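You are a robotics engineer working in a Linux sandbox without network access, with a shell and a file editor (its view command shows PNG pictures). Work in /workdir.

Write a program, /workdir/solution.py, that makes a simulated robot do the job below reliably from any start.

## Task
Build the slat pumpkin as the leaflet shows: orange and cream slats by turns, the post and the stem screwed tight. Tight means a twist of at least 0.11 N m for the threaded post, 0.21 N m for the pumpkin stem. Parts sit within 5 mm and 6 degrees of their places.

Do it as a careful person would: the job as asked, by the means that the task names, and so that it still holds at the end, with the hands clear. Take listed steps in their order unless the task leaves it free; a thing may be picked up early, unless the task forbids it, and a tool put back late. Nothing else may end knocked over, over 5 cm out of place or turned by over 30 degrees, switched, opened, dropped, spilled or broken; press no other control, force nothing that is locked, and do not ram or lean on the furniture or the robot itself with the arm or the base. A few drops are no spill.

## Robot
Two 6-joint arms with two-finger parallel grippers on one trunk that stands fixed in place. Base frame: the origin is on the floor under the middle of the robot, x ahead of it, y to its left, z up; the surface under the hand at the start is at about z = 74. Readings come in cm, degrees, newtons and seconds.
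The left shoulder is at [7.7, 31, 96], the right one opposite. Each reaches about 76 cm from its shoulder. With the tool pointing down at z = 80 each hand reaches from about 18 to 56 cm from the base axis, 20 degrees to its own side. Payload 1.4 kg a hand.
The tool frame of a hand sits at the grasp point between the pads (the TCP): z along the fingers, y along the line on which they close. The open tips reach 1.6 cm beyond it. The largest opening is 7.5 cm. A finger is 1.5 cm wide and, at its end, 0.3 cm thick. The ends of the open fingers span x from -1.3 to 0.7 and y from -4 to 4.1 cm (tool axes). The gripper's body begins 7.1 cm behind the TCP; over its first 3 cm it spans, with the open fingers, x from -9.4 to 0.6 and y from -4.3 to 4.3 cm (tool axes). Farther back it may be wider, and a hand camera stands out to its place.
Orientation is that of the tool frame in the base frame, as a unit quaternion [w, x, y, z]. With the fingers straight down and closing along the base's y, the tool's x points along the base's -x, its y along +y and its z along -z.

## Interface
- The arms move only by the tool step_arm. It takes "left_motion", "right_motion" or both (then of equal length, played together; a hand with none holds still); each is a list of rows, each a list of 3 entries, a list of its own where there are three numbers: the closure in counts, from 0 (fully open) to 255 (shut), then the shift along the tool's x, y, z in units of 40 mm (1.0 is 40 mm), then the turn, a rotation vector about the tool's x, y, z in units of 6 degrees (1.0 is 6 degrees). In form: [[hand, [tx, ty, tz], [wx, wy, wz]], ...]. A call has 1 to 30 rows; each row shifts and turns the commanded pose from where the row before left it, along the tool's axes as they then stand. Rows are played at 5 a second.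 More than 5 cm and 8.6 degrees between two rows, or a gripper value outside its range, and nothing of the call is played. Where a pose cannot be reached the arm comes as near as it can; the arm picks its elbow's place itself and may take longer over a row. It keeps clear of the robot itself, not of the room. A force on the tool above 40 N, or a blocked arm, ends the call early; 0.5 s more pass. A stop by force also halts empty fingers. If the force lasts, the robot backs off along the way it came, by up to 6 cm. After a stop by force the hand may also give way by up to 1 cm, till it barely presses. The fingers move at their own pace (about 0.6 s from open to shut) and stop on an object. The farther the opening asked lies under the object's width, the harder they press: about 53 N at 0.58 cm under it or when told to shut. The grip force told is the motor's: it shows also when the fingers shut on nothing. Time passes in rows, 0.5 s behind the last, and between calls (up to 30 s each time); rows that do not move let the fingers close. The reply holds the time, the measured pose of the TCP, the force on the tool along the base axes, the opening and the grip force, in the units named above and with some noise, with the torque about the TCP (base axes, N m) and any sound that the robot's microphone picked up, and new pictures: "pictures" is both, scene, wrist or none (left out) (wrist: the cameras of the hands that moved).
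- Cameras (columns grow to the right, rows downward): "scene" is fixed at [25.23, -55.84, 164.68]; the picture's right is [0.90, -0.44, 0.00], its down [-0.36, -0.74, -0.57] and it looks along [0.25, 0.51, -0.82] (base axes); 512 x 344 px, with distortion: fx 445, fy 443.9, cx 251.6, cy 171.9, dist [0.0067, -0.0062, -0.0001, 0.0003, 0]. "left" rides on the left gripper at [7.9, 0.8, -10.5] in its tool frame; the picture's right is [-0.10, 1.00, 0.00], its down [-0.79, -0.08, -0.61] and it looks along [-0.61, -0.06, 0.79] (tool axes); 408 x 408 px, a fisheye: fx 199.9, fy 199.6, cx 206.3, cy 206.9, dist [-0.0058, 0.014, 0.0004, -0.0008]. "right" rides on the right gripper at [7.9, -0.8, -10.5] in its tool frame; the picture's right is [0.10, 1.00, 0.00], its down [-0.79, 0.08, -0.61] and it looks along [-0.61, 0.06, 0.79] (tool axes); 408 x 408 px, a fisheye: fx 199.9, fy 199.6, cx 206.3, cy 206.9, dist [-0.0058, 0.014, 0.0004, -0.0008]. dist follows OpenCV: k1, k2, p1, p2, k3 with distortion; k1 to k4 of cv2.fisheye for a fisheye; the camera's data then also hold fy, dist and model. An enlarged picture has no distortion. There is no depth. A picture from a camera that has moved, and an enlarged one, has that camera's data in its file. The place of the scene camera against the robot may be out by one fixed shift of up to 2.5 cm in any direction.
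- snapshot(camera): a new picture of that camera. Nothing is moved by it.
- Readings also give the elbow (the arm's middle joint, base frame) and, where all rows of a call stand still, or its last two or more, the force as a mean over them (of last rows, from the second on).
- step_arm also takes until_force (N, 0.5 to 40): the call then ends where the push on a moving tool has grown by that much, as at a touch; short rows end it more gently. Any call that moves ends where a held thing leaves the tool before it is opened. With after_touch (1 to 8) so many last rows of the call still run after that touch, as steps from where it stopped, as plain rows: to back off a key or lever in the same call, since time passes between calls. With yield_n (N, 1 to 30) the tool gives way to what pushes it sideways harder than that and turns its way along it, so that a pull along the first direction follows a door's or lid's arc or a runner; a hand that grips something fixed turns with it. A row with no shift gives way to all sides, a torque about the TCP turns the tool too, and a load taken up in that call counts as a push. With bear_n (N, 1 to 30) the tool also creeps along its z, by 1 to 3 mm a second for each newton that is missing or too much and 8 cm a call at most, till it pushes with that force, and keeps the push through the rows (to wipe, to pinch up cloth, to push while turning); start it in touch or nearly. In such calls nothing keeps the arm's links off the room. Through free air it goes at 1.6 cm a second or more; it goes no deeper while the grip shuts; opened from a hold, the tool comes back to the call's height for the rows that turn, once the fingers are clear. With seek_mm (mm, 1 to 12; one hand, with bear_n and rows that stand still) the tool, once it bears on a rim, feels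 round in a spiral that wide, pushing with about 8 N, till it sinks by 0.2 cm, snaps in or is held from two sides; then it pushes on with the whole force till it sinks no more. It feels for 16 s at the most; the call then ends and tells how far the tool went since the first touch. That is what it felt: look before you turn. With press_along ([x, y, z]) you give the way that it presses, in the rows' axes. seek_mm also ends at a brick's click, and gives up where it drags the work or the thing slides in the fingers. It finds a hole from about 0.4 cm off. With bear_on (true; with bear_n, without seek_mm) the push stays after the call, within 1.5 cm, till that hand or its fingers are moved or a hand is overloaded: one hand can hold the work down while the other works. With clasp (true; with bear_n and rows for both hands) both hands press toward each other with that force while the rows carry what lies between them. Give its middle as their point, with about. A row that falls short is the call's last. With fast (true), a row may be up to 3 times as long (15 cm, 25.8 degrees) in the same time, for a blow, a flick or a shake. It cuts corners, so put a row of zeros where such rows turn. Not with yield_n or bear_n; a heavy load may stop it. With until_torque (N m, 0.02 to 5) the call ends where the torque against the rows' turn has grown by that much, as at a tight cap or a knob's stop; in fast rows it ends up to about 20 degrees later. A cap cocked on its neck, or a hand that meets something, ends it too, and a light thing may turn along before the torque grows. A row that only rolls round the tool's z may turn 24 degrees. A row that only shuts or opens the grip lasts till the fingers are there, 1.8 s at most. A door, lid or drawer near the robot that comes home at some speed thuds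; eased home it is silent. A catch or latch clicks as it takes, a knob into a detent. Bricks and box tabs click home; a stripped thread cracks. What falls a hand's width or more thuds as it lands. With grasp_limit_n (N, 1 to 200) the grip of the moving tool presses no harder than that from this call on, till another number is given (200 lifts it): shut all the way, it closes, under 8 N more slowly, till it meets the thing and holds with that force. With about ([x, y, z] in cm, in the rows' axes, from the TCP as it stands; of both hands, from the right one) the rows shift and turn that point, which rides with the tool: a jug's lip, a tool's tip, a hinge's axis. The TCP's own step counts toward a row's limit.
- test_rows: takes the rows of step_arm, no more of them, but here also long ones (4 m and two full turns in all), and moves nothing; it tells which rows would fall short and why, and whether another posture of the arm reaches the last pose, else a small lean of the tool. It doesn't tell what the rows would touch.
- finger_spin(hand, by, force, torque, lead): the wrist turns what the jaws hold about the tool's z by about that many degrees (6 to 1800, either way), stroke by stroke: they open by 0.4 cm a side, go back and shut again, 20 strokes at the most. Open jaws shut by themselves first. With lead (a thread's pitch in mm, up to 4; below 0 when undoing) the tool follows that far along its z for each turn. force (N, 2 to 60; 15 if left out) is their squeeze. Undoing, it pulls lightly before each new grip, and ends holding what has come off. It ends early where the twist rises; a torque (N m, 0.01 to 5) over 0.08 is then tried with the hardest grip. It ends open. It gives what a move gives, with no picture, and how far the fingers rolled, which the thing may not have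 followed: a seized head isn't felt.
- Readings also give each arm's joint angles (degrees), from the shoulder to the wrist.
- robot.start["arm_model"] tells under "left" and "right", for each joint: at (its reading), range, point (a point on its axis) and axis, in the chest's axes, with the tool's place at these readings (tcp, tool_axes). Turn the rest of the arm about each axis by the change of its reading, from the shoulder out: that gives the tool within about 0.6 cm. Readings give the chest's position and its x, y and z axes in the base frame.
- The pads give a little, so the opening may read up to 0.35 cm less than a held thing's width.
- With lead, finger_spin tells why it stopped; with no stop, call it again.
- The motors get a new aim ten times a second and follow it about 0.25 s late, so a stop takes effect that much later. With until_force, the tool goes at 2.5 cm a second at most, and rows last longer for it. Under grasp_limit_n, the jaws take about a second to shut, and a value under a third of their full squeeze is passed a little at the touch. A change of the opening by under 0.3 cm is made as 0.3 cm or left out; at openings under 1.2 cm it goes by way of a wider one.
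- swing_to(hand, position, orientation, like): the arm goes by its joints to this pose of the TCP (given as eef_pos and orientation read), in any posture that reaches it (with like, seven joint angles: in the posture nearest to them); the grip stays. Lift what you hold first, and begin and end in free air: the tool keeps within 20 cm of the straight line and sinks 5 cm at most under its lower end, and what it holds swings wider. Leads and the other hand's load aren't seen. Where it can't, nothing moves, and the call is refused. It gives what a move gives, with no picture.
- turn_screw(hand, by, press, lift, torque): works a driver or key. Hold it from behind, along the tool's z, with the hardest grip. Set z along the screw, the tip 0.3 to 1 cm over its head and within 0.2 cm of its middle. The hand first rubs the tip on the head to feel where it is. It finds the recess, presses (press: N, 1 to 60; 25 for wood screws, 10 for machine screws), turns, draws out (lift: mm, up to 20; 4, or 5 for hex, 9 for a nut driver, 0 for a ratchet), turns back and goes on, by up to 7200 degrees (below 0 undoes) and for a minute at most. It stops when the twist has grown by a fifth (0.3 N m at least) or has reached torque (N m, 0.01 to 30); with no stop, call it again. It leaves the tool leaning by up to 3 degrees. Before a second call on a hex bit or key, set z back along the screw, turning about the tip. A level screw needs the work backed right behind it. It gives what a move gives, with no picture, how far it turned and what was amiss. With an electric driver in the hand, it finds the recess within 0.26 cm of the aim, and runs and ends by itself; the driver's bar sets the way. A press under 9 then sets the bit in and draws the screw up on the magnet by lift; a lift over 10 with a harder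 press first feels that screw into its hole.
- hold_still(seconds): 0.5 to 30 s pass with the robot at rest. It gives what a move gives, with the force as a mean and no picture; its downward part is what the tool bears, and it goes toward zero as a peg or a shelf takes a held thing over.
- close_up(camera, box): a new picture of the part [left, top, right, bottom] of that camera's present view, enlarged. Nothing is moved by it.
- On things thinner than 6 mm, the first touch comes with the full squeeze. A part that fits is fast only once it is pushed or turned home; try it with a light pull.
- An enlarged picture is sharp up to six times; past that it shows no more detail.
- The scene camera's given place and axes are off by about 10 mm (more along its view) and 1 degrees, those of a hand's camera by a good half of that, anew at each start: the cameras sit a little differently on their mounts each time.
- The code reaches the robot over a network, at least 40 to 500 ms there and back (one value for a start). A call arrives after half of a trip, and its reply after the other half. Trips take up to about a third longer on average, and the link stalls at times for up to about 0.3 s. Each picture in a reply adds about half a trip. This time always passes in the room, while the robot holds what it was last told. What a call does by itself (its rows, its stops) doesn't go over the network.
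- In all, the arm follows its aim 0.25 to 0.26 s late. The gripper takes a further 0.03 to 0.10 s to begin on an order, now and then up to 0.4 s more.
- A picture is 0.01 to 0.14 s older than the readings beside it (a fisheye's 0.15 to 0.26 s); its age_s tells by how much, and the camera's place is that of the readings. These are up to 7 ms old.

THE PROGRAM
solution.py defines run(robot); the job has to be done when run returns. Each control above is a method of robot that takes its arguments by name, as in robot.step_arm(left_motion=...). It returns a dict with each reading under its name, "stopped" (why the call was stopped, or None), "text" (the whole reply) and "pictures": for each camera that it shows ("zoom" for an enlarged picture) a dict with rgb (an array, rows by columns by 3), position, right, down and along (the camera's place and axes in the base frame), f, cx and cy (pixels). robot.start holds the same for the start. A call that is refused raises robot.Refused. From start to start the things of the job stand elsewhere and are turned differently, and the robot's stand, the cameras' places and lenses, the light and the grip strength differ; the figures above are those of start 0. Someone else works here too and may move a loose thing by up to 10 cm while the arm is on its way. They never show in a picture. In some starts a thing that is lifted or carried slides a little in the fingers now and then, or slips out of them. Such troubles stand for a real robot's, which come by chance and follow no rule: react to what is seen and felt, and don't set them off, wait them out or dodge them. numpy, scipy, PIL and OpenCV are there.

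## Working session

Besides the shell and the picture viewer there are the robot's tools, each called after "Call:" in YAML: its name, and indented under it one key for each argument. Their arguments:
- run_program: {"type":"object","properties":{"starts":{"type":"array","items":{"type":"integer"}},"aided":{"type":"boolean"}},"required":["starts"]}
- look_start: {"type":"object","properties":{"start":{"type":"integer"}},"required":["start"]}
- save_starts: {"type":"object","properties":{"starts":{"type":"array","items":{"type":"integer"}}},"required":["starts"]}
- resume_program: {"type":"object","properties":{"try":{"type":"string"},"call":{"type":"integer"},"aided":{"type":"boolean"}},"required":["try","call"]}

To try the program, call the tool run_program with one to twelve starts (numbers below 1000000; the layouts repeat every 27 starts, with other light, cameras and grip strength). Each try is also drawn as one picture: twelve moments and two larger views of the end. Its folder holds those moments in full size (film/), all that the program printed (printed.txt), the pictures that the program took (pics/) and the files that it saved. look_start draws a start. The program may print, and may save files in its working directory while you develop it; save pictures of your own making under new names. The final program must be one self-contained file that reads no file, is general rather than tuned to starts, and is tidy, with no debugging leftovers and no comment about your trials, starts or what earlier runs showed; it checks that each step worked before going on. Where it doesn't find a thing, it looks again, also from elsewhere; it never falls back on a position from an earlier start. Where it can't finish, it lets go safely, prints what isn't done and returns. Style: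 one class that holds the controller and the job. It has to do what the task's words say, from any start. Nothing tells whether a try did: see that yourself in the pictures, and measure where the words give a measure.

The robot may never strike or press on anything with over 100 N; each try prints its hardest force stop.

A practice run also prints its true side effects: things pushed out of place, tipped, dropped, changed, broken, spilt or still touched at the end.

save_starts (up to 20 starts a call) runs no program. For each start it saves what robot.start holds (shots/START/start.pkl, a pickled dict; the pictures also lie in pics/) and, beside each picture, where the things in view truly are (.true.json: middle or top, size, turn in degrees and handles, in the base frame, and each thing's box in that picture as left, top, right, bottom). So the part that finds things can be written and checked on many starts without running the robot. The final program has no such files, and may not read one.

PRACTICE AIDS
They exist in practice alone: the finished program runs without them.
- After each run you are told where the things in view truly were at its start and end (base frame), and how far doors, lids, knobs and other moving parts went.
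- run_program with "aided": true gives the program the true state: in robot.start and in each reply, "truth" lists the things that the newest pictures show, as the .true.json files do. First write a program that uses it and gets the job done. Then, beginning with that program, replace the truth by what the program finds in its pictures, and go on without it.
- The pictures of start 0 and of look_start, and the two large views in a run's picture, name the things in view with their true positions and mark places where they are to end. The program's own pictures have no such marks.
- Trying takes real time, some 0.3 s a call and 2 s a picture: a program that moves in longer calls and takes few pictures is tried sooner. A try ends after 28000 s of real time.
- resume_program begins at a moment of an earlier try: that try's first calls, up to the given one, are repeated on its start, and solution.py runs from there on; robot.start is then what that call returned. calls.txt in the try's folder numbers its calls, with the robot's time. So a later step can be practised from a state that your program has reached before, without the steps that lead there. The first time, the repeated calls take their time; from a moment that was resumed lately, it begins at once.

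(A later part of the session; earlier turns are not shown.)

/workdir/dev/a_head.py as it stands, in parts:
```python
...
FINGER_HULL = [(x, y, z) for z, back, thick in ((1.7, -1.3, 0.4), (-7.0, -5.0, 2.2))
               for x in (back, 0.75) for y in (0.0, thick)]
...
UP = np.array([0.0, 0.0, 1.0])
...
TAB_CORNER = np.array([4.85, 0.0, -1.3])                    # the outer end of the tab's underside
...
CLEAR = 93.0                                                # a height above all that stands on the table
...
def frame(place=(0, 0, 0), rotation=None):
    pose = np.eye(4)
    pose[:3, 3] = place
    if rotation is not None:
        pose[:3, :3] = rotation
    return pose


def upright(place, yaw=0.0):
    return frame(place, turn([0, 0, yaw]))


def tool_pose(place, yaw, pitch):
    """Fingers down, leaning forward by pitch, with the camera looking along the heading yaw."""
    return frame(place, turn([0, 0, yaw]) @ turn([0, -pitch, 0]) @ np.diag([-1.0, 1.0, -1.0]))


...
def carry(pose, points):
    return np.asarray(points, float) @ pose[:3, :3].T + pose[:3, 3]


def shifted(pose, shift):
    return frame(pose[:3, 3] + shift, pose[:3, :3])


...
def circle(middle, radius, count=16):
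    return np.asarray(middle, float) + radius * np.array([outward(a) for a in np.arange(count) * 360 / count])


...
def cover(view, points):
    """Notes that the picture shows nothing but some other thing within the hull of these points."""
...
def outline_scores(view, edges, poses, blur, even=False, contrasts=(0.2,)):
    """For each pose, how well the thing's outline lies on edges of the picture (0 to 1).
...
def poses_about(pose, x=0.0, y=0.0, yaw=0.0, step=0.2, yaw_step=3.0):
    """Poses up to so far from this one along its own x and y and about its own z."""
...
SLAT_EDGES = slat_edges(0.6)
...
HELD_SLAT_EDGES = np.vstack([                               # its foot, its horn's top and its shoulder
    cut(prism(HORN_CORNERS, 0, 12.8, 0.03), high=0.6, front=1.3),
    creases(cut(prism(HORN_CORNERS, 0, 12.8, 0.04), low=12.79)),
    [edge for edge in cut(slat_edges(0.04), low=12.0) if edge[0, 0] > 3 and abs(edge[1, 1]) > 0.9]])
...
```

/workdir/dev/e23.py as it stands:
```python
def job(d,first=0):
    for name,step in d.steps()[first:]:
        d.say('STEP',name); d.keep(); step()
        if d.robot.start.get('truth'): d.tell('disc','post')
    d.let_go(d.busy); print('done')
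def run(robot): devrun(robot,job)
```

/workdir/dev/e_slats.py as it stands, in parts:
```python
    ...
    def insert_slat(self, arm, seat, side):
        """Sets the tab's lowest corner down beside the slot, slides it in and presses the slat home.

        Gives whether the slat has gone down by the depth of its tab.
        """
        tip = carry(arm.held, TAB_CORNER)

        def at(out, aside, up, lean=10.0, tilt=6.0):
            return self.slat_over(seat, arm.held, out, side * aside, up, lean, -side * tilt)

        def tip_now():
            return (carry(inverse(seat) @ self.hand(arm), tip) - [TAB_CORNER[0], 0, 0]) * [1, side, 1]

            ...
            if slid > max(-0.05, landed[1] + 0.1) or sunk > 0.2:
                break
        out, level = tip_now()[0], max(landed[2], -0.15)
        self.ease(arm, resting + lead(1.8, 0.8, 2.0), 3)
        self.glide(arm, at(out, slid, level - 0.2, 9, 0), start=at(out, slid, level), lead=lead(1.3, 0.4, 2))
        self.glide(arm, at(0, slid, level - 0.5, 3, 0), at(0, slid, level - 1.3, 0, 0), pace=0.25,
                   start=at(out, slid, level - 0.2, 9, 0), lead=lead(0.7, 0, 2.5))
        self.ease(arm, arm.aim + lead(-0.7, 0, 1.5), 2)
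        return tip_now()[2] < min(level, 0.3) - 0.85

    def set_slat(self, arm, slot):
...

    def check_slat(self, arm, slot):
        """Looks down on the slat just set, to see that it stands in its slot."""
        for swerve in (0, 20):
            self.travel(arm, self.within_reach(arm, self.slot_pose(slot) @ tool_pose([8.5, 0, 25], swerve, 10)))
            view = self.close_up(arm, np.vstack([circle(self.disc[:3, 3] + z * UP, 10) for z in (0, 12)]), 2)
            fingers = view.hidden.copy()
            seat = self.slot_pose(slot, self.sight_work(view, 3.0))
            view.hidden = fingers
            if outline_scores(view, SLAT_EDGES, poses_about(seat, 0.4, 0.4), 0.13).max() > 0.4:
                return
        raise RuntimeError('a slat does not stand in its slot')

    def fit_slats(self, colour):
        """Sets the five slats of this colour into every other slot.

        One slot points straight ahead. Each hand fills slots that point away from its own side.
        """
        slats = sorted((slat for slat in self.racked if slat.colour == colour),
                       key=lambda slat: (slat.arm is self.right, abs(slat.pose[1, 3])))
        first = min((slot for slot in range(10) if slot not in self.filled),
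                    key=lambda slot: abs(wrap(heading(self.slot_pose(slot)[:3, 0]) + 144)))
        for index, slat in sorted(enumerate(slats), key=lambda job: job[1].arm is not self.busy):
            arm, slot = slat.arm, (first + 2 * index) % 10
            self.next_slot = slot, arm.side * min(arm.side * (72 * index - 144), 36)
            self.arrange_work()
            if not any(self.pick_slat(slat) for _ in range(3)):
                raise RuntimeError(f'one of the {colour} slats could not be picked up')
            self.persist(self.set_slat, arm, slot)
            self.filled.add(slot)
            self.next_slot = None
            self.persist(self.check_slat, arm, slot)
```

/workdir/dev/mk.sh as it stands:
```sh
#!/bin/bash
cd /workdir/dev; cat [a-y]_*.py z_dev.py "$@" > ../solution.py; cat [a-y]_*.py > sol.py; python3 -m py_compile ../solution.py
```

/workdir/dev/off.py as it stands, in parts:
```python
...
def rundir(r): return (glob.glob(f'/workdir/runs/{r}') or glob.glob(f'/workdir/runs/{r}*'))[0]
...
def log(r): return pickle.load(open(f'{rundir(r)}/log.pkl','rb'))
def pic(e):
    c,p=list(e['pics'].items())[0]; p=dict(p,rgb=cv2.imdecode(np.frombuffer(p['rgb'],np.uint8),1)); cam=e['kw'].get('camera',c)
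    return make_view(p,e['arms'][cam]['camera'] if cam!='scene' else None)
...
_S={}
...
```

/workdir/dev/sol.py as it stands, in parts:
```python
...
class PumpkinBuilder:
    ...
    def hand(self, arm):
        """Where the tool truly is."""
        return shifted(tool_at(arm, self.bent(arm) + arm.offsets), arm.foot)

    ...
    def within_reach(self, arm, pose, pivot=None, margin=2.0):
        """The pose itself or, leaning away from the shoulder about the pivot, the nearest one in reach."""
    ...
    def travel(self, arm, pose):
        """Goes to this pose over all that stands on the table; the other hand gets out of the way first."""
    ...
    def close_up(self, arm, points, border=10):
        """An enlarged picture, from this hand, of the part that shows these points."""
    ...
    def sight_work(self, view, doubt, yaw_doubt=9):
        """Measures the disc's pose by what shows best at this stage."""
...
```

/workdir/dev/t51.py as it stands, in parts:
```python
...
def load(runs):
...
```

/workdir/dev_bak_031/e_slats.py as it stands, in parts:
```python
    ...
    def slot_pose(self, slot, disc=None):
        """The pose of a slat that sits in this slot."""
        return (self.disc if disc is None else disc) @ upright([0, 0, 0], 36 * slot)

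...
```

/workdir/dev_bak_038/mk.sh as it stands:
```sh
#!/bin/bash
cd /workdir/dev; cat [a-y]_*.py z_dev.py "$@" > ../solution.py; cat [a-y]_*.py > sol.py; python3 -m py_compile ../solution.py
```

```bash
cd /workdir/dev; cat > t86.py <<'E'
import glob,re,numpy as np
num=lambda s:[float(x) for x in re.findall(r'-?\d+\.\d*',s)]
rows=[]
for f in sorted(glob.glob('/workdir/runs/03[3-8]*/out.txt')):
    last=None
    for l in open(f):
        if '   . ' in l: last=num(l.split('   . ')[1])
        if 'INSERT' in l: rows.append((f.split('/')[3],l.split()[0],int(l.split()[3]),l.split()[4]=='True',last))
ok=np.array([r[4] for r in rows if r[3]]); print(len(ok),len(rows))
np.set_printoptions(precision=2,suppress=True,linewidth=150)
for p in (0,0.5,2,10,50,90,98,99.5,100): print(p,np.percentile(ok,p,axis=0))
for r in rows:
    if not r[3] or abs(r[4][0])>0.55 or abs(r[4][1])>0.7: print(r)
E
python3 t86.py
```

```text
270 284
0 [-0.64 -1.56 -1.54 -1.   -3.7  -1.3  -2.4  -1.2  -8.6 ]
0.5 [-0.21 -1.31 -1.43 -0.9  -1.33 -0.7  -0.1  -0.9  -8.4 ]
2 [-0.13 -0.89 -1.36 -0.8  -1.   -0.6   0.   -0.8  -8.12]
10 [-0.06 -0.5  -1.31 -0.4  -0.6  -0.4   0.2  -0.5  -7.51]
50 [ 0.04  0.   -1.24  0.   -0.2   0.    0.6  -0.   -4.1 ]
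90 [ 0.26  0.66 -1.12  0.31  0.2   0.5   0.8   0.5  -3.  ]
98 [ 0.58  0.92 -0.81  0.7   0.4   0.76  0.9   0.8  -2.64]
99.5 [ 0.85  1.22  1.23  1.17  0.5   1.    1.17  0.9  -2.04]
100 [ 2.36  1.87  8.59  2.3   1.3   1.3   1.7   0.9  -0.6 ]
('033_start12', '[320', -1, True, [0.3, -0.85, -0.82, -0.2, -0.8, -1.3, 0.6, 0.1, -4.5])
('033_start16', '[267', -1, True, [0.17, -0.71, -1.32, 0.0, -0.3, -0.4, 0.4, 0.2, -7.0])
('033_start17', '[395', 1, False, [0.23, 0.88, -0.84, 0.0, -1.0, 0.9, 0.6, -0.2, -5.0])
('033_start17', '[447', 1, True, [0.56, 0.82, -1.23, -0.1, -0.7, 0.4, 0.1, -0.3, -5.8])
('033_start17', '[503', -1, False, [0.34, -0.83, -0.73, -0.1, -0.9, -1.6, 0.6, 0.4, -4.8])
('033_start17', '[560', 1, False, [0.95, 0.09, -0.05, 0.3, -2.1, 0.5, 1.3, -0.3, -7.9])
('033_start26', '[392', 1, True, [-0.64, 0.79, -0.33, -0.2, 1.3, 1.3, 1.7, 0.1, -8.0])
('033_start26', '[521', 1, True, [0.88, 0.38, 8.59, -0.3, -1.2, 0.6, 0.1, 0.1, -4.7])
('033_start3', '[291', -1, True, [0.59, -0.9, -1.34, -0.4, -0.8, -0.1, -0.1, 0.4, -2.7])
('033_start3', '[363', 1, True, [0.14, 1.15, -1.16, 0.7, -0.6, 0.1, 0.4, -0.5, -4.0])
('033_start3', '[433', 1, False, [-0.08, 0.41, -0.51, -5.1, 9.8, -0.2, 0.0, 0.0, 0.0])
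('033_start3', '[456', 1, True, [0.6, 1.87, 1.51, 2.3, -1.4, -0.0, 0.1, -1.2, -7.6])
('033_start6', '[607', 1, True, [0.08, 0.9, -1.3, 0.3, 0.0, -0.1, 0.7, -0.6, -6.8])
('035_start16', '[260', -1, True, [0.78, -1.47, -1.23, -0.2, -1.2, 0.2, -0.1, 0.4, -6.4])
('035_start16', '[334', 1, True, [0.64, 1.02, -1.19, 0.2, -1.0, 0.4, 0.0, -0.4, -3.3])
('035_start16', '[408', 1, True, [0.18, 0.91, -1.28, 0.5, -0.6, 0.3, 0.4, -0.5, -3.9])
('035_start26', '[543', 1, True, [0.2, 0.85, -1.27, 0.2, -0.5, -0.5, 0.4, -0.1, -7.5])
('035_start3', '[264', -1, True, [0.48, -0.97, -1.18, -0.5, -0.7, -0.6, 0.1, 0.6, -3.6])
('035_start3', '[423', 1, False, [0.25, 0.51, -0.15, -5.0, 9.2, 0.3, 0.0, 0.0, 0.0])
('035_start4', '[582', 1, True, [0.17, 0.73, -1.26, 0.1, -0.1, 0.5, 0.5, -0.4, -6.3])
('035_start4', '[654', -1, False, [1.15, -0.28, -0.04, 0.1, -2.4, -0.3, 0.9, 0.4, -7.2])
('035_start7', '[501', -1, False, [1.03, 0.11, -0.46, 0.3, -1.8, -0.2, 0.6, 1.0, -7.1])
('037_start27', '[307', -1, False, [1.18, 0.21, 0.03, 0.0, -2.3, -0.4, 1.2, 0.4, -7.8])
('037_start38', '[332', 1, True, [0.52, 0.94, -1.17, 0.5, -0.8, 0.2, 0.2, -0.5, -4.1])
('037_start38', '[409', 1, True, [0.07, 0.75, -1.32, -0.0, -0.1, 0.0, 0.7, -0.4, -6.4])
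('037_start47', '[390', 1, True, [0.23, 0.81, -1.27, 0.1, -0.7, 0.9, -0.0, -0.1, -2.3])
('037_start47', '[575', 1, True, [-0.02, 0.72, -1.29, 0.0, 0.3, 0.5, 0.8, -0.4, -6.4])
('038_start37', '[277', -1, True, [0.37, -1.01, -1.24, -0.6, -0.5, -0.2, 0.5, 0.7, -7.0])
('038_start37', '[436', 1, True, [-0.03, 0.8, -1.21, 0.4, 0.1, 0.2, 0.8, -0.5, -7.7])
('038_start37', '[565', 1, True, [0.1, 0.71, -1.21, 0.0, -0.1, 0.5, 0.7, -0.3, -6.6])
('038_start45', '[649', -1, False, [0.96, 0.02, -0.43, 0.1, -1.8, -0.3, 0.6, 0.3, -5.9])
('038_start45', '[682', -1, True, [2.36, -0.29, -1.06, 0.6, -3.7, -0.5, -2.4, 0.0, -0.6])
('038_start48', '[583', -1, True, [0.08, -0.72, -1.28, -0.1, -0.2, -0.6, 0.5, 0.4, -6.4])
('038_start49', '[250', -1, False, [-0.05, 0.21, 0.02, 0.6, 0.1, 0.6, 0.9, 0.7, -12.6])
('038_start49', '[273', -1, True, [-0.02, -0.71, -1.2, -0.0, 0.1, 0.0, 0.7, 0.3, -6.9])
('038_start50', '[269', -1, True, [0.37, -1.56, -1.34, -0.9, -0.8, -0.0, 0.4, 0.9, -7.0])
('038_start50', '[553', 1, True, [0.06, 0.88, -1.25, 0.0, 0.2, -0.1, 0.8, -0.5, -6.1])
('038_start51', '[272', -1, False, [0.02, 0.23, -0.05, 0.3, -0.1, 0.5, 0.9, 1.2, -12.7])
('038_start51', '[447', 1, True, [0.03, 0.74, -1.23, 0.2, 0.4, 0.8, 0.8, -0.5, -6.8])
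('038_start52', '[307', -1, True, [0.36, -0.88, -1.32, -0.4, -0.4, -0.6, 0.4, 0.5, -6.2])
('038_start59', '[379', 1, False, [0.21, 0.45, -0.48, -0.2, -0.7, 0.6, 1.0, -0.1, -6.2])
('038_start59', '[458', 1, True, [0.08, 0.87, -1.26, 0.4, -0.1, -0.2, 0.7, -0.4, -7.9])
('038_start59', '[594', 1, False, [-0.0, -0.23, -0.04, -0.2, -0.1, -0.5, 0.9, -0.6, -13.2])
('038_start62', '[258', -1, True, [0.42, -0.89, -1.25, -0.3, -0.5, -0.1, 0.3, 0.4, -6.6])
('038_start62', '[430', 1, True, [0.3, 1.26, -1.29, 0.7, -0.6, 0.1, 0.4, -0.9, -6.8])
('038_start62', '[522', 1, False, [1.01, 0.71, -0.0, 0.5, -2.2, 0.2, 1.4, -1.0, -7.8])
('038_start62', '[591', 1, True, [0.03, 0.79, -1.28, 0.4, 0.3, 0.4, 0.7, -0.9, -7.2])
('038_start65', '[428', 1, True, [0.07, 0.92, -1.33, 0.3, -0.3, -0.2, 0.8, -0.6, -7.2])
```

```bash
cd /workdir/dev; python3 - <<'E'
import re
s=open('e_slats.py').read()
s=s.replace('''        Gives whether the slat has gone down by the depth of its tab.
''','''        Gives whether the slat has gone down at the slot by the depth of its tab.
''').replace('''        return tip_now()[2] < min(level, 0.3) - 0.85
''','''        return abs(tip_now()[0]) < 1.2 and tip_now()[2] < min(level, 0.3) - 0.85
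''')
open('e_slats.py','w').write(s)
E
./mk.sh e23.py
cat > t87.py <<'E'
# dataset of check pictures
from off import *
import off,re
D=[]
for r in sorted(glob.glob('/workdir/runs/03[78]*')):
    r=r.split('/')[-1]; L={e['n']:e for e in log(r)}; want=False
    for l in open(rundir(r)+'/out.txt'):
        if l[0]!='[': continue
        n=int(l.split()[0][1:])
        if 'SLOT' in l: slot=int(l.split()[3])
        if 'INSERT' in l and l.split()[4]=='True': want=True
        elif want and ('] top ' in l or '] disc ' in l) and 'None' not in l:
            want=False; e=L[n]; b=at(r,n)
            arm=b.left if e['kw']['camera']=='left' else b.right
            v=pic(e); hand=e['arms'][arm.name]['hand']; half=e['reply'][arm.name+'_width']/2
            for side in (1,-1): cover(v,carry(hand,[[x,side*(half+y),z] for x,y,z in FINGER_HULL]))
            cover(v,carry(hand,[[x,y,-6.5] for x in (-9,1) for y in (-5,5)]))
            v.rgb=v.rgb.astype(np.uint8)
            D.append((r,n,slot,set(b.filled),v,e['fit'][1]))
    off._S.clear()
pickle.dump(D,open('chk.pkl','wb')); print(len(D))
E
python3 t87.py
```

```text
Traceback (most recent call last):
  File "/workdir/dev/t87.py", line 15, in <module>
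    v=pic(e); hand=e['arms'][arm.name]['hand']; half=e['reply'][arm.name+'_width']/2
                                                     ~~~~~~~~~~^^^^^^^^^^^^^^^^^^^
KeyError: 'left_width'
```

```bash
cd /workdir/dev; sed -i "s/half=e\['reply'\]\[arm.name+'_width'\]\/2/half=b.width(arm)\/2/" t87.py; python3 t87.py
cat > t88.py <<'E'
from off import *
D=pickle.load(open('chk.pkl','rb')); R=[]
for r,n,slot,filled,v,disc in D:
    v.rgb=v.rgb.astype(np.float32)
    seat=disc@upright([0,0,0],36*slot)
    a=outline_scores(v,SLAT_EDGES,poses_about(seat,0.4,0.4),0.13).max()
    b=outline_scores(v,SLAT_EDGES,poses_about(seat,0.4,0.4),0.13,True).max()
    E=HELD_SLAT_EDGES[(HELD_SLAT_EDGES[:,0,2]>12)]
    c=outline_scores(v,E,poses_about(seat,0.4,0.4,step=0.1),0.08,True).max()
    far=np.array([p@frame([x,0,z]) for p in poses_about(seat,0,0.6) for x in np.arange(1.2,4,0.2) for z in (0,1.3)])
    d=outline_scores(v,SLAT_EDGES,far,0.13,True).max()
    e=outline_scores(v,E,far,0.08,True).max()
    R.append((a,b,c,b-d,c-e))
    if (r,n)==('038_start45',689): print('BAD',np.array(R[-1]))
R=np.array(R)
for k in range(5):
    o=np.argsort(R[:,k])[:5]; print(k,[(D[i][0][9:],D[i][1],round(R[i,k],2)) for i in o],np.median(R[:,k]).round(2))
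E
python3 t88.py
```

```text
160
BAD [ 0.54  0.4   0.41 -0.23 -0.12]
0 [('45', 689, np.float64(0.54)), ('59', 523, np.float64(0.57)), ('38', 472, np.float64(0.6)), ('51', 509, np.float64(0.6)), ('27', 494, np.float64(0.61))] 0.77
1 [('37', 497, np.float64(0.37)), ('40', 517, np.float64(0.39)), ('49', 487, np.float64(0.4)), ('45', 689, np.float64(0.4)), ('51', 509, np.float64(0.41))] 0.56
2 [('65', 347, np.float64(0.39)), ('45', 689, np.float64(0.41)), ('48', 352, np.float64(0.44)), ('45', 391, np.float64(0.45)), ('37', 354, np.float64(0.46))] 0.58
3 [('45', 689, np.float64(-0.23)), ('62', 598, np.float64(-0.05)), ('45', 391, np.float64(-0.04)), ('38', 472, np.float64(-0.04)), ('51', 509, np.float64(-0.04))] 0.09
4 [('45', 689, np.float64(-0.12)), ('65', 347, np.float64(-0.1)), ('48', 352, np.float64(-0.05)), ('37', 354, np.float64(-0.04)), ('45', 391, np.float64(-0.02))] 0.08
```

```bash
cd /workdir/dev; python3 - <<'E'
s=open('e_slats.py').read()
old=s[s.index("    def check_slat"):s.index("    def fit_slats")]
new='''    def check_slat(self, arm, slot):
        """Looks down on the slat just set, to see that it stands in its slot and not farther out."""
        for swerve in (0, 20, -20):
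            self.travel(arm, self.within_reach(arm, self.slot_pose(slot) @ tool_pose([8.5, 0, 25], swerve, 10)))
            view = self.close_up(arm, np.vstack([circle(self.disc[:3, 3] + z * UP, 10) for z in (0, 12)]), 2)
            fingers = view.hidden.copy()
            seat = self.slot_pose(slot, self.sight_work(view, 3.0))
            view.hidden = fingers
            seated = poses_about(seat, 0.4, 0.4)
            astray = [pose @ frame([x, 0, z]) for pose in poses_about(seat, 0, 0.6)
                      for x in np.arange(1.2, 4, 0.2) for z in (0, -TAB_CORNER[2])]
            scores = [outline_scores(view, SLAT_EDGES, poses, 0.13, even=True).max() for poses in (seated, astray)]
            if scores[0] > max(0.28, scores[1] - 0.12):
                return
        raise RuntimeError('a slat does not stand in its slot')

'''
s=s.replace(old,new); open('e_slats.py','w').write(s)
E
./mk.sh e23.py
cat > t89.py <<'E'
from off import *
import off
# post lift reach check
for r in sorted(glob.glob('/workdir/runs/038*')):
    r=r.split('/')[-1]
    for l in open(rundir(r)+'/out.txt'):
        if 'GRIP post' in l and 'False' not in l: n=int(l.split()[0][1:]); break
    b=at(r,n); arm=b.left if 'left' in l else b.right
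    if arm.held is None: arm.held=at(r,n+1).left.held if 'left' in l else at(r,n+1).right.held
    H=b.hand(arm); P=H@arm.held; out=[]
    for up in np.linspace(0,CLEAR-1-P[2,3],5):
        try:
            h=b.within_reach(arm,shifted(H,up*UP)); p=h@arm.held; out.append((p[[0,2],3].round(1).tolist(),round(np.degrees(np.arccos(p[2,2])))))
        except RuntimeError as e: out.append('X')
    print(r[9:],arm.name,P[:3,3],out); off._S.clear()
E
python3 t89.py
```

```text
37 left [62.32 20.27 78.57] [([62.3, 78.6], 0), ([62.8, 81.9], 2), ([63.6, 85.4], 6), ([64.5, 88.8], 10), ([65.4, 92.4], 14)]
45 left [62.18 25.27 77.88] [([62.2, 77.9], 0), ([62.2, 81.4], 0), ([63.1, 85.0], 4), ([64.0, 88.6], 8), ([64.8, 92.3], 12)]
48 left [62.29 25.33 78.13] [([62.3, 78.1], 1), ([62.3, 81.6], 1), ([63.2, 85.1], 5), ([64.1, 88.7], 9), ([64.9, 92.3], 13)]
49 left [61.45 20.4  77.08] [([61.4, 77.1], 1), ([61.4, 80.8], 1), ([61.9, 84.6], 1), ([63.1, 88.4], 7), ([64.0, 92.3], 11)]
50 left [62.66 25.66 78.62] [([62.7, 78.6], 1), ([63.1, 82.0], 3), ([63.5, 85.4], 5), ([64.4, 88.8], 9), ([65.7, 92.4], 15)]
51 left [62.38 25.48 77.73] [([62.4, 77.7], 0), ([62.8, 81.3], 2), ([63.7, 84.9], 6), ([64.5, 88.6], 10), ([65.4, 92.4], 14)]
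52 left [61.97 15.57 77.78] [([62.0, 77.8], 0), ([62.0, 81.3], 0), ([62.9, 84.9], 4), ([63.7, 88.5], 8), ([65.0, 92.3], 14)]
59 left [62.43 25.6  78.17] [([62.4, 78.2], 0), ([62.9, 81.6], 2), ([63.8, 85.1], 6), ([64.7, 88.7], 10), ([65.6, 92.4], 14)]
62 left [62.45 24.94 77.95] [([62.4, 78.0], 0), ([62.9, 81.5], 2), ([63.8, 85.1], 6), ([64.7, 88.7], 10), ([65.6, 92.4], 14)]
65 left [62.22 25.33 77.02] [([62.2, 77.0], 1), ([62.2, 80.8], 1), ([63.1, 84.5], 3), ([64.0, 88.3], 7), ([65.3, 92.3], 13)]
```

Call:
run_program:
  starts: [45,49,55,56,73,57,60,66,70,71]
  aided: true

```text
start 45: the program ran to its end; ended at 1510 s after 852 calls; force stops 0; side effects: none; picture: runs/039_start45/film.png
truly, at the start (base frame, cm): slotted disc middle [45.8, 3.8, 75.8], turned 55.0 degrees; orange pumpkin slat middle [50.5, 38.7, 81.7], turned 0.0 degrees; cream pumpkin slat middle [50.5, 34.6, 81.7], turned 0.0 degrees; orange pumpkin slat middle [50.5, -16.4, 81.7], turned 0.0 degrees; cream pumpkin slat middle [50.5, 26.4, 81.7], turned 0.0 degrees; orange pumpkin slat middle [50.5, 30.5, 81.7], turned 0.0 degrees; cream pumpkin slat middle [50.5, -12.3, 81.7], turned 0.0 degrees; orange pumpkin slat middle [50.5, 22.3, 81.7], turned 0.0 degrees; cream pumpkin slat middle [50.5, -28.7, 81.7], turned 0.0 degrees; orange pumpkin slat middle [50.5, -24.6, 81.7], turned 0.0 degrees; cream pumpkin slat middle [50.5, -20.5, 81.7], turned 0.0 degrees; leaf cap middle [63.8, -17.7, 75.1], turned -46.0 degrees; threaded post middle [62.5, 25.0, 82.2], turned -90.0 degrees; pumpkin stem middle [63.1, 4.0, 76.4], turned -26.0 degrees; cone pick middle [22.5, -61.5, 78.1], turned -90.0 degrees; rose pick middle [30.8, -61.4, 77.0], turned -90.0 degrees
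truly, at the end (base frame, cm): slotted disc middle [28.8, 1.2, 75.8], turned 56.0 degrees; orange pumpkin slat middle [32.0, -2.9, 82.1], turned -52.0 degrees; cream pumpkin slat middle [23.9, -0.6, 82.1], turned -160.0 degrees; orange pumpkin slat middle [33.6, 3.0, 82.1], turned 21.0 degrees; cream pumpkin slat middle [25.5, 5.3, 82.1], turned 129.0 degrees; orange pumpkin slat middle [25.8, -3.1, 82.1], turned -124.0 degrees; cream pumpkin slat middle [28.9, -4.0, 82.1], turned -87.0 degrees; orange pumpkin slat middle [23.7, 2.7, 82.1], turned 164.0 degrees; cream pumpkin slat middle [31.7, 5.6, 82.1], turned 56.0 degrees; orange pumpkin slat middle [28.6, 6.5, 82.1], turned 92.0 degrees; cream pumpkin slat middle [33.8, -0.2, 82.1], turned -16.0 degrees; leaf cap middle [28.8, 1.3, 89.5], turned -52.0 degrees; threaded post middle [28.8, 1.2, 84.1], turned -80.0 degrees; pumpkin stem middle [28.7, 1.2, 93.0], turned -108.0 degrees; cone pick middle [22.5, -61.5, 78.1], turned -90.0 degrees; rose pick middle [30.8, -61.4, 77.0], turned -90.0 degrees
done

start 49: the program ran to its end; ended at 1399 s after 864 calls; force stops 0; side effects: none; picture: runs/039_start49/film.png
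truly, at the start (base frame, cm): slotted disc middle [55.7, -1.5, 75.8], turned -104.0 degrees; orange pumpkin slat middle [50.5, 33.7, 81.7], turned 0.0 degrees; cream pumpkin slat middle [50.5, 29.6, 81.7], turned 0.0 degrees; orange pumpkin slat middle [50.5, -21.4, 81.7], turned 0.0 degrees; cream pumpkin slat middle [50.5, 21.4, 81.7], turned 0.0 degrees; orange pumpkin slat middle [50.5, 25.5, 81.7], turned 0.0 degrees; cream pumpkin slat middle [50.5, -17.3, 81.7], turned 0.0 degrees; orange pumpkin slat middle [50.5, 17.3, 81.7], turned 0.0 degrees; cream pumpkin slat middle [50.5, -33.7, 81.7], turned 0.0 degrees; orange pumpkin slat middle [50.5, -29.6, 81.7], turned 0.0 degrees; cream pumpkin slat middle [50.5, -25.5, 81.7], turned 0.0 degrees; leaf cap middle [64.0, -21.1, 75.1], turned -164.0 degrees; threaded post middle [62.5, 20.0, 82.2], turned -90.0 degrees; pumpkin stem middle [56.8, 12.2, 76.4], turned -54.0 degrees; cone pick middle [22.5, -66.5, 78.1], turned -90.0 degrees; rose pick middle [30.8, -66.4, 77.0], turned -90.0 degrees
truly, at the end (base frame, cm): slotted disc middle [29.0, 1.2, 75.8], turned -147.0 degrees; orange pumpkin slat middle [27.1, -3.7, 82.1], turned -111.0 degrees; cream pumpkin slat middle [24.6, -1.7, 82.1], turned -147.0 degrees; orange pumpkin slat middle [33.0, -2.1, 82.1], turned -39.0 degrees; cream pumpkin slat middle [24.9, 4.5, 82.1], turned 142.0 degrees; orange pumpkin slat middle [23.8, 1.5, 82.1], turned 178.0 degrees; cream pumpkin slat middle [30.3, -3.8, 82.1], turned -74.0 degrees; orange pumpkin slat middle [27.6, 6.2, 82.1], turned 106.0 degrees; cream pumpkin slat middle [30.9, 6.1, 82.1], turned 69.0 degrees; orange pumpkin slat middle [33.3, 4.0, 82.1], turned 33.0 degrees; cream pumpkin slat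 middle [34.2, 0.9, 82.1], turned -3.0 degrees; leaf cap middle [28.9, 1.2, 89.5], turned 178.0 degrees; threaded post middle [29.0, 1.2, 84.1], turned -119.0 degrees; pumpkin stem middle [29.0, 1.2, 93.0], turned -129.0 degrees; bow tie joiner middle [45.5, 46.9, 75.6], turned -90.0 degrees; bow tie joiner middle [45.5, 53.3, 75.6], turned -90.0 degrees
done

start 55: the program ran to its end; ended at 1615 s after 830 calls; force stops 0; side effects: none; picture: runs/039_start55/film.png
truly, at the start (base frame, cm): slotted disc middle [57.4, 0.0, 75.8], turned 2.0 degrees; orange pumpkin slat middle [50.5, 33.7, 81.7], turned 0.0 degrees; cream pumpkin slat middle [50.5, 29.6, 81.7], turned 0.0 degrees; orange pumpkin slat middle [50.5, -21.4, 81.7], turned 0.0 degrees; cream pumpkin slat middle [50.5, 21.4, 81.7], turned 0.0 degrees; orange pumpkin slat middle [50.5, 25.5, 81.7], turned 0.0 degrees; cream pumpkin slat middle [50.5, -17.3, 81.7], turned 0.0 degrees; orange pumpkin slat middle [50.5, 17.3, 81.7], turned 0.0 degrees; cream pumpkin slat middle [50.5, -33.7, 81.7], turned 0.0 degrees; orange pumpkin slat middle [50.5, -29.6, 81.7], turned 0.0 degrees; cream pumpkin slat middle [50.5, -25.5, 81.7], turned 0.0 degrees; leaf cap middle [63.7, -14.1, 75.1], turned -9.0 degrees; threaded post middle [62.5, 20.0, 82.2], turned -90.0 degrees; pumpkin stem middle [69.3, 2.8, 76.4], turned -97.0 degrees; cone pick middle [22.5, -66.5, 78.1], turned -90.0 degrees; rose pick middle [30.8, -66.4, 77.0], turned -90.0 degrees
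truly, at the end (base frame, cm): slotted disc middle [28.5, 1.4, 75.8], turned 20.0 degrees; orange pumpkin slat middle [31.8, -2.7, 82.1], turned -52.0 degrees; cream pumpkin slat middle [23.6, -0.4, 82.1], turned -160.0 degrees; orange pumpkin slat middle [33.4, 3.2, 82.1], turned 21.0 degrees; cream pumpkin slat middle [25.3, 5.5, 82.1], turned 129.0 degrees; orange pumpkin slat middle [25.6, -2.9, 82.1], turned -124.0 degrees; cream pumpkin slat middle [28.7, -3.8, 82.1], turned -87.0 degrees; orange pumpkin slat middle [23.5, 2.8, 82.1], turned 165.0 degrees; cream pumpkin slat middle [31.4, 5.7, 82.1], turned 57.0 degrees; orange pumpkin slat middle [28.3, 6.6, 82.1], turned 93.0 degrees; cream pumpkin slat middle [33.5, 0.0, 82.1], turned -16.0 degrees; leaf cap middle [28.5, 1.4, 89.5], turned -52.0 degrees; threaded post middle [28.5, 1.4, 84.1], turned -55.0 degrees; pumpkin stem middle [28.5, 1.4, 93.0], turned -177.0 degrees; bow tie joiner middle [45.5, 46.9, 75.6], turned -90.0 degrees; bow tie joiner middle [45.5, 53.3, 75.6], turned -90.0 degrees
done

start 56: the program ran to its end; ended at 1571 s after 905 calls; force stops 0; side effects: none; picture: runs/039_start56/film.png
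truly, at the start (base frame, cm): slotted disc middle [50.6, 9.3, 75.8], turned -134.0 degrees; orange pumpkin slat middle [50.5, 38.7, 81.7], turned 0.0 degrees; cream pumpkin slat middle [50.5, 34.6, 81.7], turned 0.0 degrees; orange pumpkin slat middle [50.5, -16.4, 81.7], turned 0.0 degrees; cream pumpkin slat middle [50.5, 26.4, 81.7], turned 0.0 degrees; orange pumpkin slat middle [50.5, 30.5, 81.7], turned 0.0 degrees; cream pumpkin slat middle [50.5, -12.3, 81.7], turned 0.0 degrees; orange pumpkin slat middle [50.5, 22.3, 81.7], turned 0.0 degrees; cream pumpkin slat middle [50.5, -28.7, 81.7], turned 0.0 degrees; orange pumpkin slat middle [50.5, -24.6, 81.7], turned 0.0 degrees; cream pumpkin slat middle [50.5, -20.5, 81.7], turned 0.0 degrees; leaf cap middle [64.0, -19.6, 75.1], turned 155.0 degrees; threaded post middle [62.5, 25.0, 82.2], turned -90.0 degrees; pumpkin stem middle [65.7, 10.0, 76.4], turned -102.0 degrees; cone pick middle [22.5, -61.5, 78.1], turned -90.0 degrees; rose pick middle [30.8, -61.4, 77.0], turned -90.0 degrees
truly, at the end (base frame, cm): slotted disc middle [28.9, 1.2, 75.8], turned -115.0 degrees; orange pumpkin slat middle [32.8, -2.3, 82.1], turned -42.0 degrees; cream pumpkin slat middle [24.4, -1.4, 82.1], turned -150.0 degrees; orange pumpkin slat middle [33.5, 3.7, 82.1], turned 30.0 degrees; cream pumpkin slat middle [25.1, 4.7, 82.1], turned 138.0 degrees; orange pumpkin slat middle [26.8, -3.6, 82.1], turned -114.0 degrees; cream pumpkin slat middle [30.0, -3.9, 82.1], turned -78.0 degrees; orange pumpkin slat middle [23.8, 1.8, 82.1], turned 174.0 degrees; cream pumpkin slat middle [31.1, 5.9, 82.1], turned 66.0 degrees; orange pumpkin slat middle [27.9, 6.3, 82.1], turned 102.0 degrees; cream pumpkin slat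 middle [34.1, 0.6, 82.1], turned -6.0 degrees; leaf cap middle [28.9, 1.2, 89.5], turned 172.0 degrees; threaded post middle [28.9, 1.2, 84.1], turned -66.0 degrees; pumpkin stem middle [28.9, 1.2, 93.0], turned 179.0 degrees; cone pick middle [22.5, -61.5, 78.1], turned -90.0 degrees; rose pick middle [30.8, -61.4, 77.0], turned -90.0 degrees
done

start 73: the program ran to its end; ended at 1874 s after 924 calls; force stops 0; side effects: none; picture: runs/039_start73/film.png
truly, at the start (base frame, cm): slotted disc middle [47.9, 5.2, 75.8], turned -93.0 degrees; orange pumpkin slat middle [50.5, 38.7, 81.7], turned 0.0 degrees; cream pumpkin slat middle [50.5, 34.6, 81.7], turned 0.0 degrees; orange pumpkin slat middle [50.5, -16.4, 81.7], turned 0.0 degrees; cream pumpkin slat middle [50.5, 26.4, 81.7], turned 0.0 degrees; orange pumpkin slat middle [50.5, 30.5, 81.7], turned 0.0 degrees; cream pumpkin slat middle [50.5, -12.3, 81.7], turned 0.0 degrees; orange pumpkin slat middle [50.5, 22.3, 81.7], turned 0.0 degrees; cream pumpkin slat middle [50.5, -28.7, 81.7], turned 0.0 degrees; orange pumpkin slat middle [50.5, -24.6, 81.7], turned 0.0 degrees; cream pumpkin slat middle [50.5, -20.5, 81.7], turned 0.0 degrees; leaf cap middle [63.9, -8.2, 75.1], turned -10.0 degrees; threaded post middle [62.5, 25.0, 82.2], turned -90.0 degrees; pumpkin stem middle [68.3, 4.5, 76.4], turned -168.0 degrees; cone pick middle [22.5, -61.5, 78.1], turned -90.0 degrees; rose pick middle [30.8, -61.4, 77.0], turned -90.0 degrees
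truly, at the end (base frame, cm): slotted disc middle [28.7, 1.4, 75.8], turned -49.0 degrees; orange pumpkin slat middle [32.1, -2.5, 82.1], turned -49.0 degrees; cream pumpkin slat middle [23.9, -0.6, 82.1], turned -157.0 degrees; orange pumpkin slat middle [33.5, 3.5, 82.1], turned 23.0 degrees; cream pumpkin slat middle [25.2, 5.4, 82.1], turned 132.0 degrees; orange pumpkin slat middle [26.0, -3.0, 82.1], turned -121.0 degrees; cream pumpkin slat middle [29.1, -3.7, 82.1], turned -85.0 degrees; orange pumpkin slat middle [23.6, 2.6, 82.1], turned 167.0 degrees; cream pumpkin slat middle [31.4, 5.9, 82.1], turned 59.0 degrees; orange pumpkin slat middle [28.2, 6.6, 82.1], turned 95.0 degrees; cream pumpkin slat middle [33.8, 0.3, 82.1], turned -14.0 degrees; leaf cap middle [28.8, 1.5, 89.5], turned -49.0 degrees; threaded post middle [28.7, 1.4, 84.1], turned -38.0 degrees; pumpkin stem middle [28.7, 1.4, 93.0], turned 108.0 degrees; cone pick middle [22.5, -61.5, 78.1], turned -90.0 degrees; rose pick middle [30.8, -61.4, 77.0], turned -90.0 degrees
done

start 57: the program ran to its end; ended at 1693 s after 941 calls; force stops 0; side effects: none; picture: runs/039_start57/film.png
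truly, at the start (base frame, cm): slotted disc middle [49.1, -3.8, 75.8], turned -23.0 degrees; orange pumpkin slat middle [50.5, 28.7, 81.7], turned 0.0 degrees; cream pumpkin slat middle [50.5, 24.6, 81.7], turned 0.0 degrees; orange pumpkin slat middle [50.5, -26.4, 81.7], turned 0.0 degrees; cream pumpkin slat middle [50.5, 16.4, 81.7], turned 0.0 degrees; orange pumpkin slat middle [50.5, 20.5, 81.7], turned 0.0 degrees; cream pumpkin slat middle [50.5, -22.3, 81.7], turned 0.0 degrees; orange pumpkin slat middle [50.5, 12.3, 81.7], turned 0.0 degrees; cream pumpkin slat middle [50.5, -38.7, 81.7], turned 0.0 degrees; orange pumpkin slat middle [50.5, -34.6, 81.7], turned 0.0 degrees; cream pumpkin slat middle [50.5, -30.5, 81.7], turned 0.0 degrees; leaf cap middle [63.0, -24.6, 75.1], turned -63.0 degrees; threaded post middle [62.5, 15.0, 82.2], turned -90.0 degrees; pumpkin stem middle [65.1, -13.3, 76.4], turned -94.0 degrees; bow tie joiner middle [45.5, 41.9, 75.6], turned -90.0 degrees; bow tie joiner middle [45.5, 48.3, 75.6], turned -90.0 degrees
truly, at the end (base frame, cm): slotted disc middle [26.6, 0.0, 75.8], turned -12.0 degrees; orange pumpkin slat middle [30.1, -3.9, 82.1], turned -48.0 degrees; cream pumpkin slat middle [21.9, -2.2, 82.1], turned -155.0 degrees; orange pumpkin slat middle [31.3, 2.1, 82.1], turned 25.0 degrees; cream pumpkin slat middle [23.1, 3.8, 82.1], turned 133.0 degrees; orange pumpkin slat middle [24.0, -4.6, 82.1], turned -119.0 degrees; cream pumpkin slat middle [27.2, -5.2, 82.1], turned -83.0 degrees; orange pumpkin slat middle [21.5, 1.0, 82.1], turned 169.0 degrees; cream pumpkin slat middle [29.2, 4.5, 82.1], turned 60.0 degrees; orange pumpkin slat middle [26.0, 5.1, 82.1], turned 97.0 degrees; cream pumpkin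 slat middle [31.7, -1.1, 82.1], turned -11.0 degrees; leaf cap middle [26.6, 0.0, 89.5], turned -48.0 degrees; threaded post middle [26.6, 0.0, 84.1], turned -60.0 degrees; pumpkin stem middle [26.6, 0.0, 93.0], turned -106.0 degrees; bow tie joiner middle [45.5, 41.9, 75.6], turned -90.0 degrees; bow tie joiner middle [45.5, 48.3, 75.6], turned -90.0 degrees
done

start 60: the program ran to its end; ended at 1584 s after 910 calls; force stops 0; side effects: none; picture: runs/039_start60/film.png
truly, at the start (base frame, cm): slotted disc middle [43.0, 1.2, 75.8], turned -70.0 degrees; orange pumpkin slat middle [50.5, 28.7, 81.7], turned 0.0 degrees; cream pumpkin slat middle [50.5, 24.6, 81.7], turned 0.0 degrees; orange pumpkin slat middle [50.5, -26.4, 81.7], turned 0.0 degrees; cream pumpkin slat middle [50.5, 16.4, 81.7], turned 0.0 degrees; orange pumpkin slat middle [50.5, 20.5, 81.7], turned 0.0 degrees; cream pumpkin slat middle [50.5, -22.3, 81.7], turned 0.0 degrees; orange pumpkin slat middle [50.5, 12.3, 81.7], turned 0.0 degrees; cream pumpkin slat middle [50.5, -38.7, 81.7], turned 0.0 degrees; orange pumpkin slat middle [50.5, -34.6, 81.7], turned 0.0 degrees; cream pumpkin slat middle [50.5, -30.5, 81.7], turned 0.0 degrees; leaf cap middle [72.0, -34.8, 75.1], turned 134.0 degrees; threaded post middle [62.5, 15.0, 82.2], turned -90.0 degrees; pumpkin stem middle [64.7, -4.6, 76.4], turned 166.0 degrees; bow tie joiner middle [45.5, 41.9, 75.6], turned -90.0 degrees; bow tie joiner middle [45.5, 48.3, 75.6], turned -90.0 degrees
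truly, at the end (base frame, cm): slotted disc middle [28.0, -0.3, 75.8], turned -45.0 degrees; orange pumpkin slat middle [31.6, -4.0, 82.1], turned -46.0 degrees; cream pumpkin slat middle [23.3, -2.6, 82.1], turned -153.0 degrees; orange pumpkin slat middle [32.6, 2.1, 82.1], turned 27.0 degrees; cream pumpkin slat middle [24.3, 3.4, 82.1], turned 135.0 degrees; orange pumpkin slat middle [25.6, -4.9, 82.1], turned -117.0 degrees; cream pumpkin slat middle [28.8, -5.4, 82.1], turned -81.0 degrees; orange pumpkin slat middle [22.8, 0.5, 82.1], turned 171.0 degrees; cream pumpkin slat middle [30.3, 4.3, 82.1], turned 63.0 degrees; orange pumpkin slat middle [27.2, 4.9, 82.1], turned 99.0 degrees; cream pumpkin slat middle [33.1, -1.1, 82.1], turned -9.0 degrees; leaf cap middle [27.9, -0.3, 89.5], turned 134.0 degrees; threaded post middle [28.0, -0.3, 84.1], turned -47.0 degrees; pumpkin stem middle [28.0, -0.3, 93.0], turned 145.0 degrees; bow tie joiner middle [45.5, 41.9, 75.6], turned -90.0 degrees; bow tie joiner middle [45.5, 48.3, 75.6], turned -90.0 degrees
done

start 66: the program ran to its end; ended at 1650 s after 861 calls; force stops 0; side effects: none; picture: runs/039_start66/film.png
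truly, at the start (base frame, cm): slotted disc middle [46.5, 8.1, 75.8], turned -18.0 degrees; orange pumpkin slat middle [50.5, 38.7, 81.7], turned 0.0 degrees; cream pumpkin slat middle [50.5, 34.6, 81.7], turned 0.0 degrees; orange pumpkin slat middle [50.5, -16.4, 81.7], turned 0.0 degrees; cream pumpkin slat middle [50.5, 26.4, 81.7], turned 0.0 degrees; orange pumpkin slat middle [50.5, 30.5, 81.7], turned 0.0 degrees; cream pumpkin slat middle [50.5, -12.3, 81.7], turned 0.0 degrees; orange pumpkin slat middle [50.5, 22.3, 81.7], turned 0.0 degrees; cream pumpkin slat middle [50.5, -28.7, 81.7], turned 0.0 degrees; orange pumpkin slat middle [50.5, -24.6, 81.7], turned 0.0 degrees; cream pumpkin slat middle [50.5, -20.5, 81.7], turned 0.0 degrees; leaf cap middle [63.2, -3.1, 75.1], turned 117.0 degrees; threaded post middle [62.5, 25.0, 82.2], turned -90.0 degrees; pumpkin stem middle [63.3, 14.4, 76.4], turned 31.0 degrees; cone pick middle [22.5, -61.5, 78.1], turned -90.0 degrees; rose pick middle [30.8, -61.4, 77.0], turned -90.0 degrees
truly, at the end (base frame, cm): slotted disc middle [28.6, 1.2, 75.8], turned -9.0 degrees; orange pumpkin slat middle [32.4, -2.4, 82.1], turned -44.0 degrees; cream pumpkin slat middle [24.0, -1.2, 82.1], turned -153.0 degrees; orange pumpkin slat middle [33.3, 3.6, 82.1], turned 28.0 degrees; cream pumpkin slat middle [24.9, 4.9, 82.1], turned 136.0 degrees; orange pumpkin slat middle [26.3, -3.4, 82.1], turned -116.0 degrees; cream pumpkin slat middle [29.5, -3.9, 82.1], turned -80.0 degrees; orange pumpkin slat middle [23.5, 2.0, 82.1], turned 172.0 degrees; cream pumpkin slat middle [31.0, 5.9, 82.1], turned 63.0 degrees; orange pumpkin slat middle [27.8, 6.4, 82.1], turned 100.0 degrees; cream pumpkin slat middle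 [33.8, 0.4, 82.1], turned -9.0 degrees; leaf cap middle [28.6, 1.3, 89.5], turned 27.0 degrees; threaded post middle [28.6, 1.2, 84.1], turned -74.0 degrees; pumpkin stem middle [28.6, 1.2, 93.0], turned -53.0 degrees; cone pick middle [22.5, -61.5, 78.1], turned -90.0 degrees; rose pick middle [30.8, -61.4, 77.0], turned -90.0 degrees
done

start 70: the program did not end by itself; ended at 1236 s after 722 calls; force stops 0; side effects: none; picture: runs/039_start70/film.png
truly, at the start (base frame, cm): slotted disc middle [51.2, 4.4, 75.8], turned 180.0 degrees; orange pumpkin slat middle [50.5, 38.7, 81.7], turned 0.0 degrees; cream pumpkin slat middle [50.5, 34.6, 81.7], turned 0.0 degrees; orange pumpkin slat middle [50.5, -16.4, 81.7], turned 0.0 degrees; cream pumpkin slat middle [50.5, 26.4, 81.7], turned 0.0 degrees; orange pumpkin slat middle [50.5, 30.5, 81.7], turned 0.0 degrees; cream pumpkin slat middle [50.5, -12.3, 81.7], turned 0.0 degrees; orange pumpkin slat middle [50.5, 22.3, 81.7], turned 0.0 degrees; cream pumpkin slat middle [50.5, -28.7, 81.7], turned 0.0 degrees; orange pumpkin slat middle [50.5, -24.6, 81.7], turned 0.0 degrees; cream pumpkin slat middle [50.5, -20.5, 81.7], turned 0.0 degrees; leaf cap middle [65.4, -4.0, 75.1], turned -110.0 degrees; threaded post middle [62.5, 25.0, 82.2], turned -90.0 degrees; pumpkin stem middle [57.5, 17.2, 76.4], turned 177.0 degrees; cone pick middle [22.5, -61.5, 78.1], turned -90.0 degrees; rose pick middle [30.8, -61.4, 77.0], turned -90.0 degrees
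truly, at the end (base frame, cm): slotted disc middle [29.8, -0.4, 75.8], turned -144.0 degrees; orange pumpkin slat middle [34.0, -3.5, 82.1], turned -37.0 degrees; cream pumpkin slat middle [31.4, -5.4, 82.1], turned -72.0 degrees; orange pumpkin slat middle [34.1, 2.6, 82.1], turned 36.0 degrees; cream pumpkin slat middle [25.6, -3.5, 82.1], turned -144.0 degrees; orange pumpkin slat middle [28.2, -5.4, 82.1], turned -108.0 degrees; cream pumpkin slat middle [35.1, -0.4, 82.1], turned 0.0 degrees; orange pumpkin slat middle [24.6, -0.4, 82.1], turned -180.0 degrees; cream pumpkin slat middle [25.6, 2.7, 82.1], turned 144.0 degrees; orange pumpkin slat middle [28.3, 4.6, 82.1], turned 108.0 degrees; cream pumpkin slat middle [31.5, 4.5, 82.1], turned 72.0 degrees; leaf cap middle [60.9, -5.4, 75.1], turned -110.0 degrees; threaded post middle [29.8, -0.4, 84.1], turned -45.0 degrees; pumpkin stem middle [57.5, 17.2, 76.4], turned 177.0 degrees; leaflet middle [82.4, 3.2, 87.3], turned -91.0 degrees; bow tie joiner middle [45.5, 51.9, 75.6], turned -90.0 degrees

start 71: the program ran to its end; ended at 1576 s after 930 calls; force stops 0; side effects: none; picture: runs/039_start71/film.png
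truly, at the start (base frame, cm): slotted disc middle [55.1, 4.9, 75.8], turned 91.0 degrees; orange pumpkin slat middle [50.5, 38.7, 81.7], turned 0.0 degrees; cream pumpkin slat middle [50.5, 34.6, 81.7], turned 0.0 degrees; orange pumpkin slat middle [50.5, -16.4, 81.7], turned 0.0 degrees; cream pumpkin slat middle [50.5, 26.4, 81.7], turned 0.0 degrees; orange pumpkin slat middle [50.5, 30.5, 81.7], turned 0.0 degrees; cream pumpkin slat middle [50.5, -12.3, 81.7], turned 0.0 degrees; orange pumpkin slat middle [50.5, 22.3, 81.7], turned 0.0 degrees; cream pumpkin slat middle [50.5, -28.7, 81.7], turned 0.0 degrees; orange pumpkin slat middle [50.5, -24.6, 81.7], turned 0.0 degrees; cream pumpkin slat middle [50.5, -20.5, 81.7], turned 0.0 degrees; leaf cap middle [63.3, -22.3, 75.1], turned 100.0 degrees; threaded post middle [62.5, 25.0, 82.2], turned -90.0 degrees; pumpkin stem middle [55.9, 17.9, 76.4], turned 76.0 degrees; cone pick middle [22.5, -61.5, 78.1], turned -90.0 degrees; bow tie joiner middle [45.5, 51.9, 75.6], turned -90.0 degrees
truly, at the end (base frame, cm): slotted disc middle [28.7, 1.0, 75.8], turned 91.0 degrees; orange pumpkin slat middle [31.9, -3.1, 82.1], turned -52.0 degrees; cream pumpkin slat middle [23.8, -0.7, 82.1], turned -161.0 degrees; orange pumpkin slat middle [33.6, 2.8, 82.1], turned 19.0 degrees; cream pumpkin slat middle [25.6, 5.2, 82.1], turned 128.0 degrees; orange pumpkin slat middle [25.8, -3.2, 82.1], turned -125.0 degrees; cream pumpkin slat middle [28.9, -4.1, 82.1], turned -88.0 degrees; orange pumpkin slat middle [23.7, 2.6, 82.1], turned 163.0 degrees; cream pumpkin slat middle [31.7, 5.3, 82.1], turned 55.0 degrees; orange pumpkin slat middle [28.6, 6.3, 82.1], turned 92.0 degrees; cream pumpkin slat middle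 [33.7, -0.5, 82.1], turned -17.0 degrees; leaf cap middle [28.7, 1.1, 89.5], turned 127.0 degrees; threaded post middle [28.7, 1.0, 84.1], turned -83.0 degrees; pumpkin stem middle [28.7, 1.0, 93.0], turned -16.0 degrees; cone pick middle [22.5, -61.5, 78.1], turned -90.0 degrees; rose pick middle [30.8, -61.4, 77.0], turned -90.0 degrees
done
```

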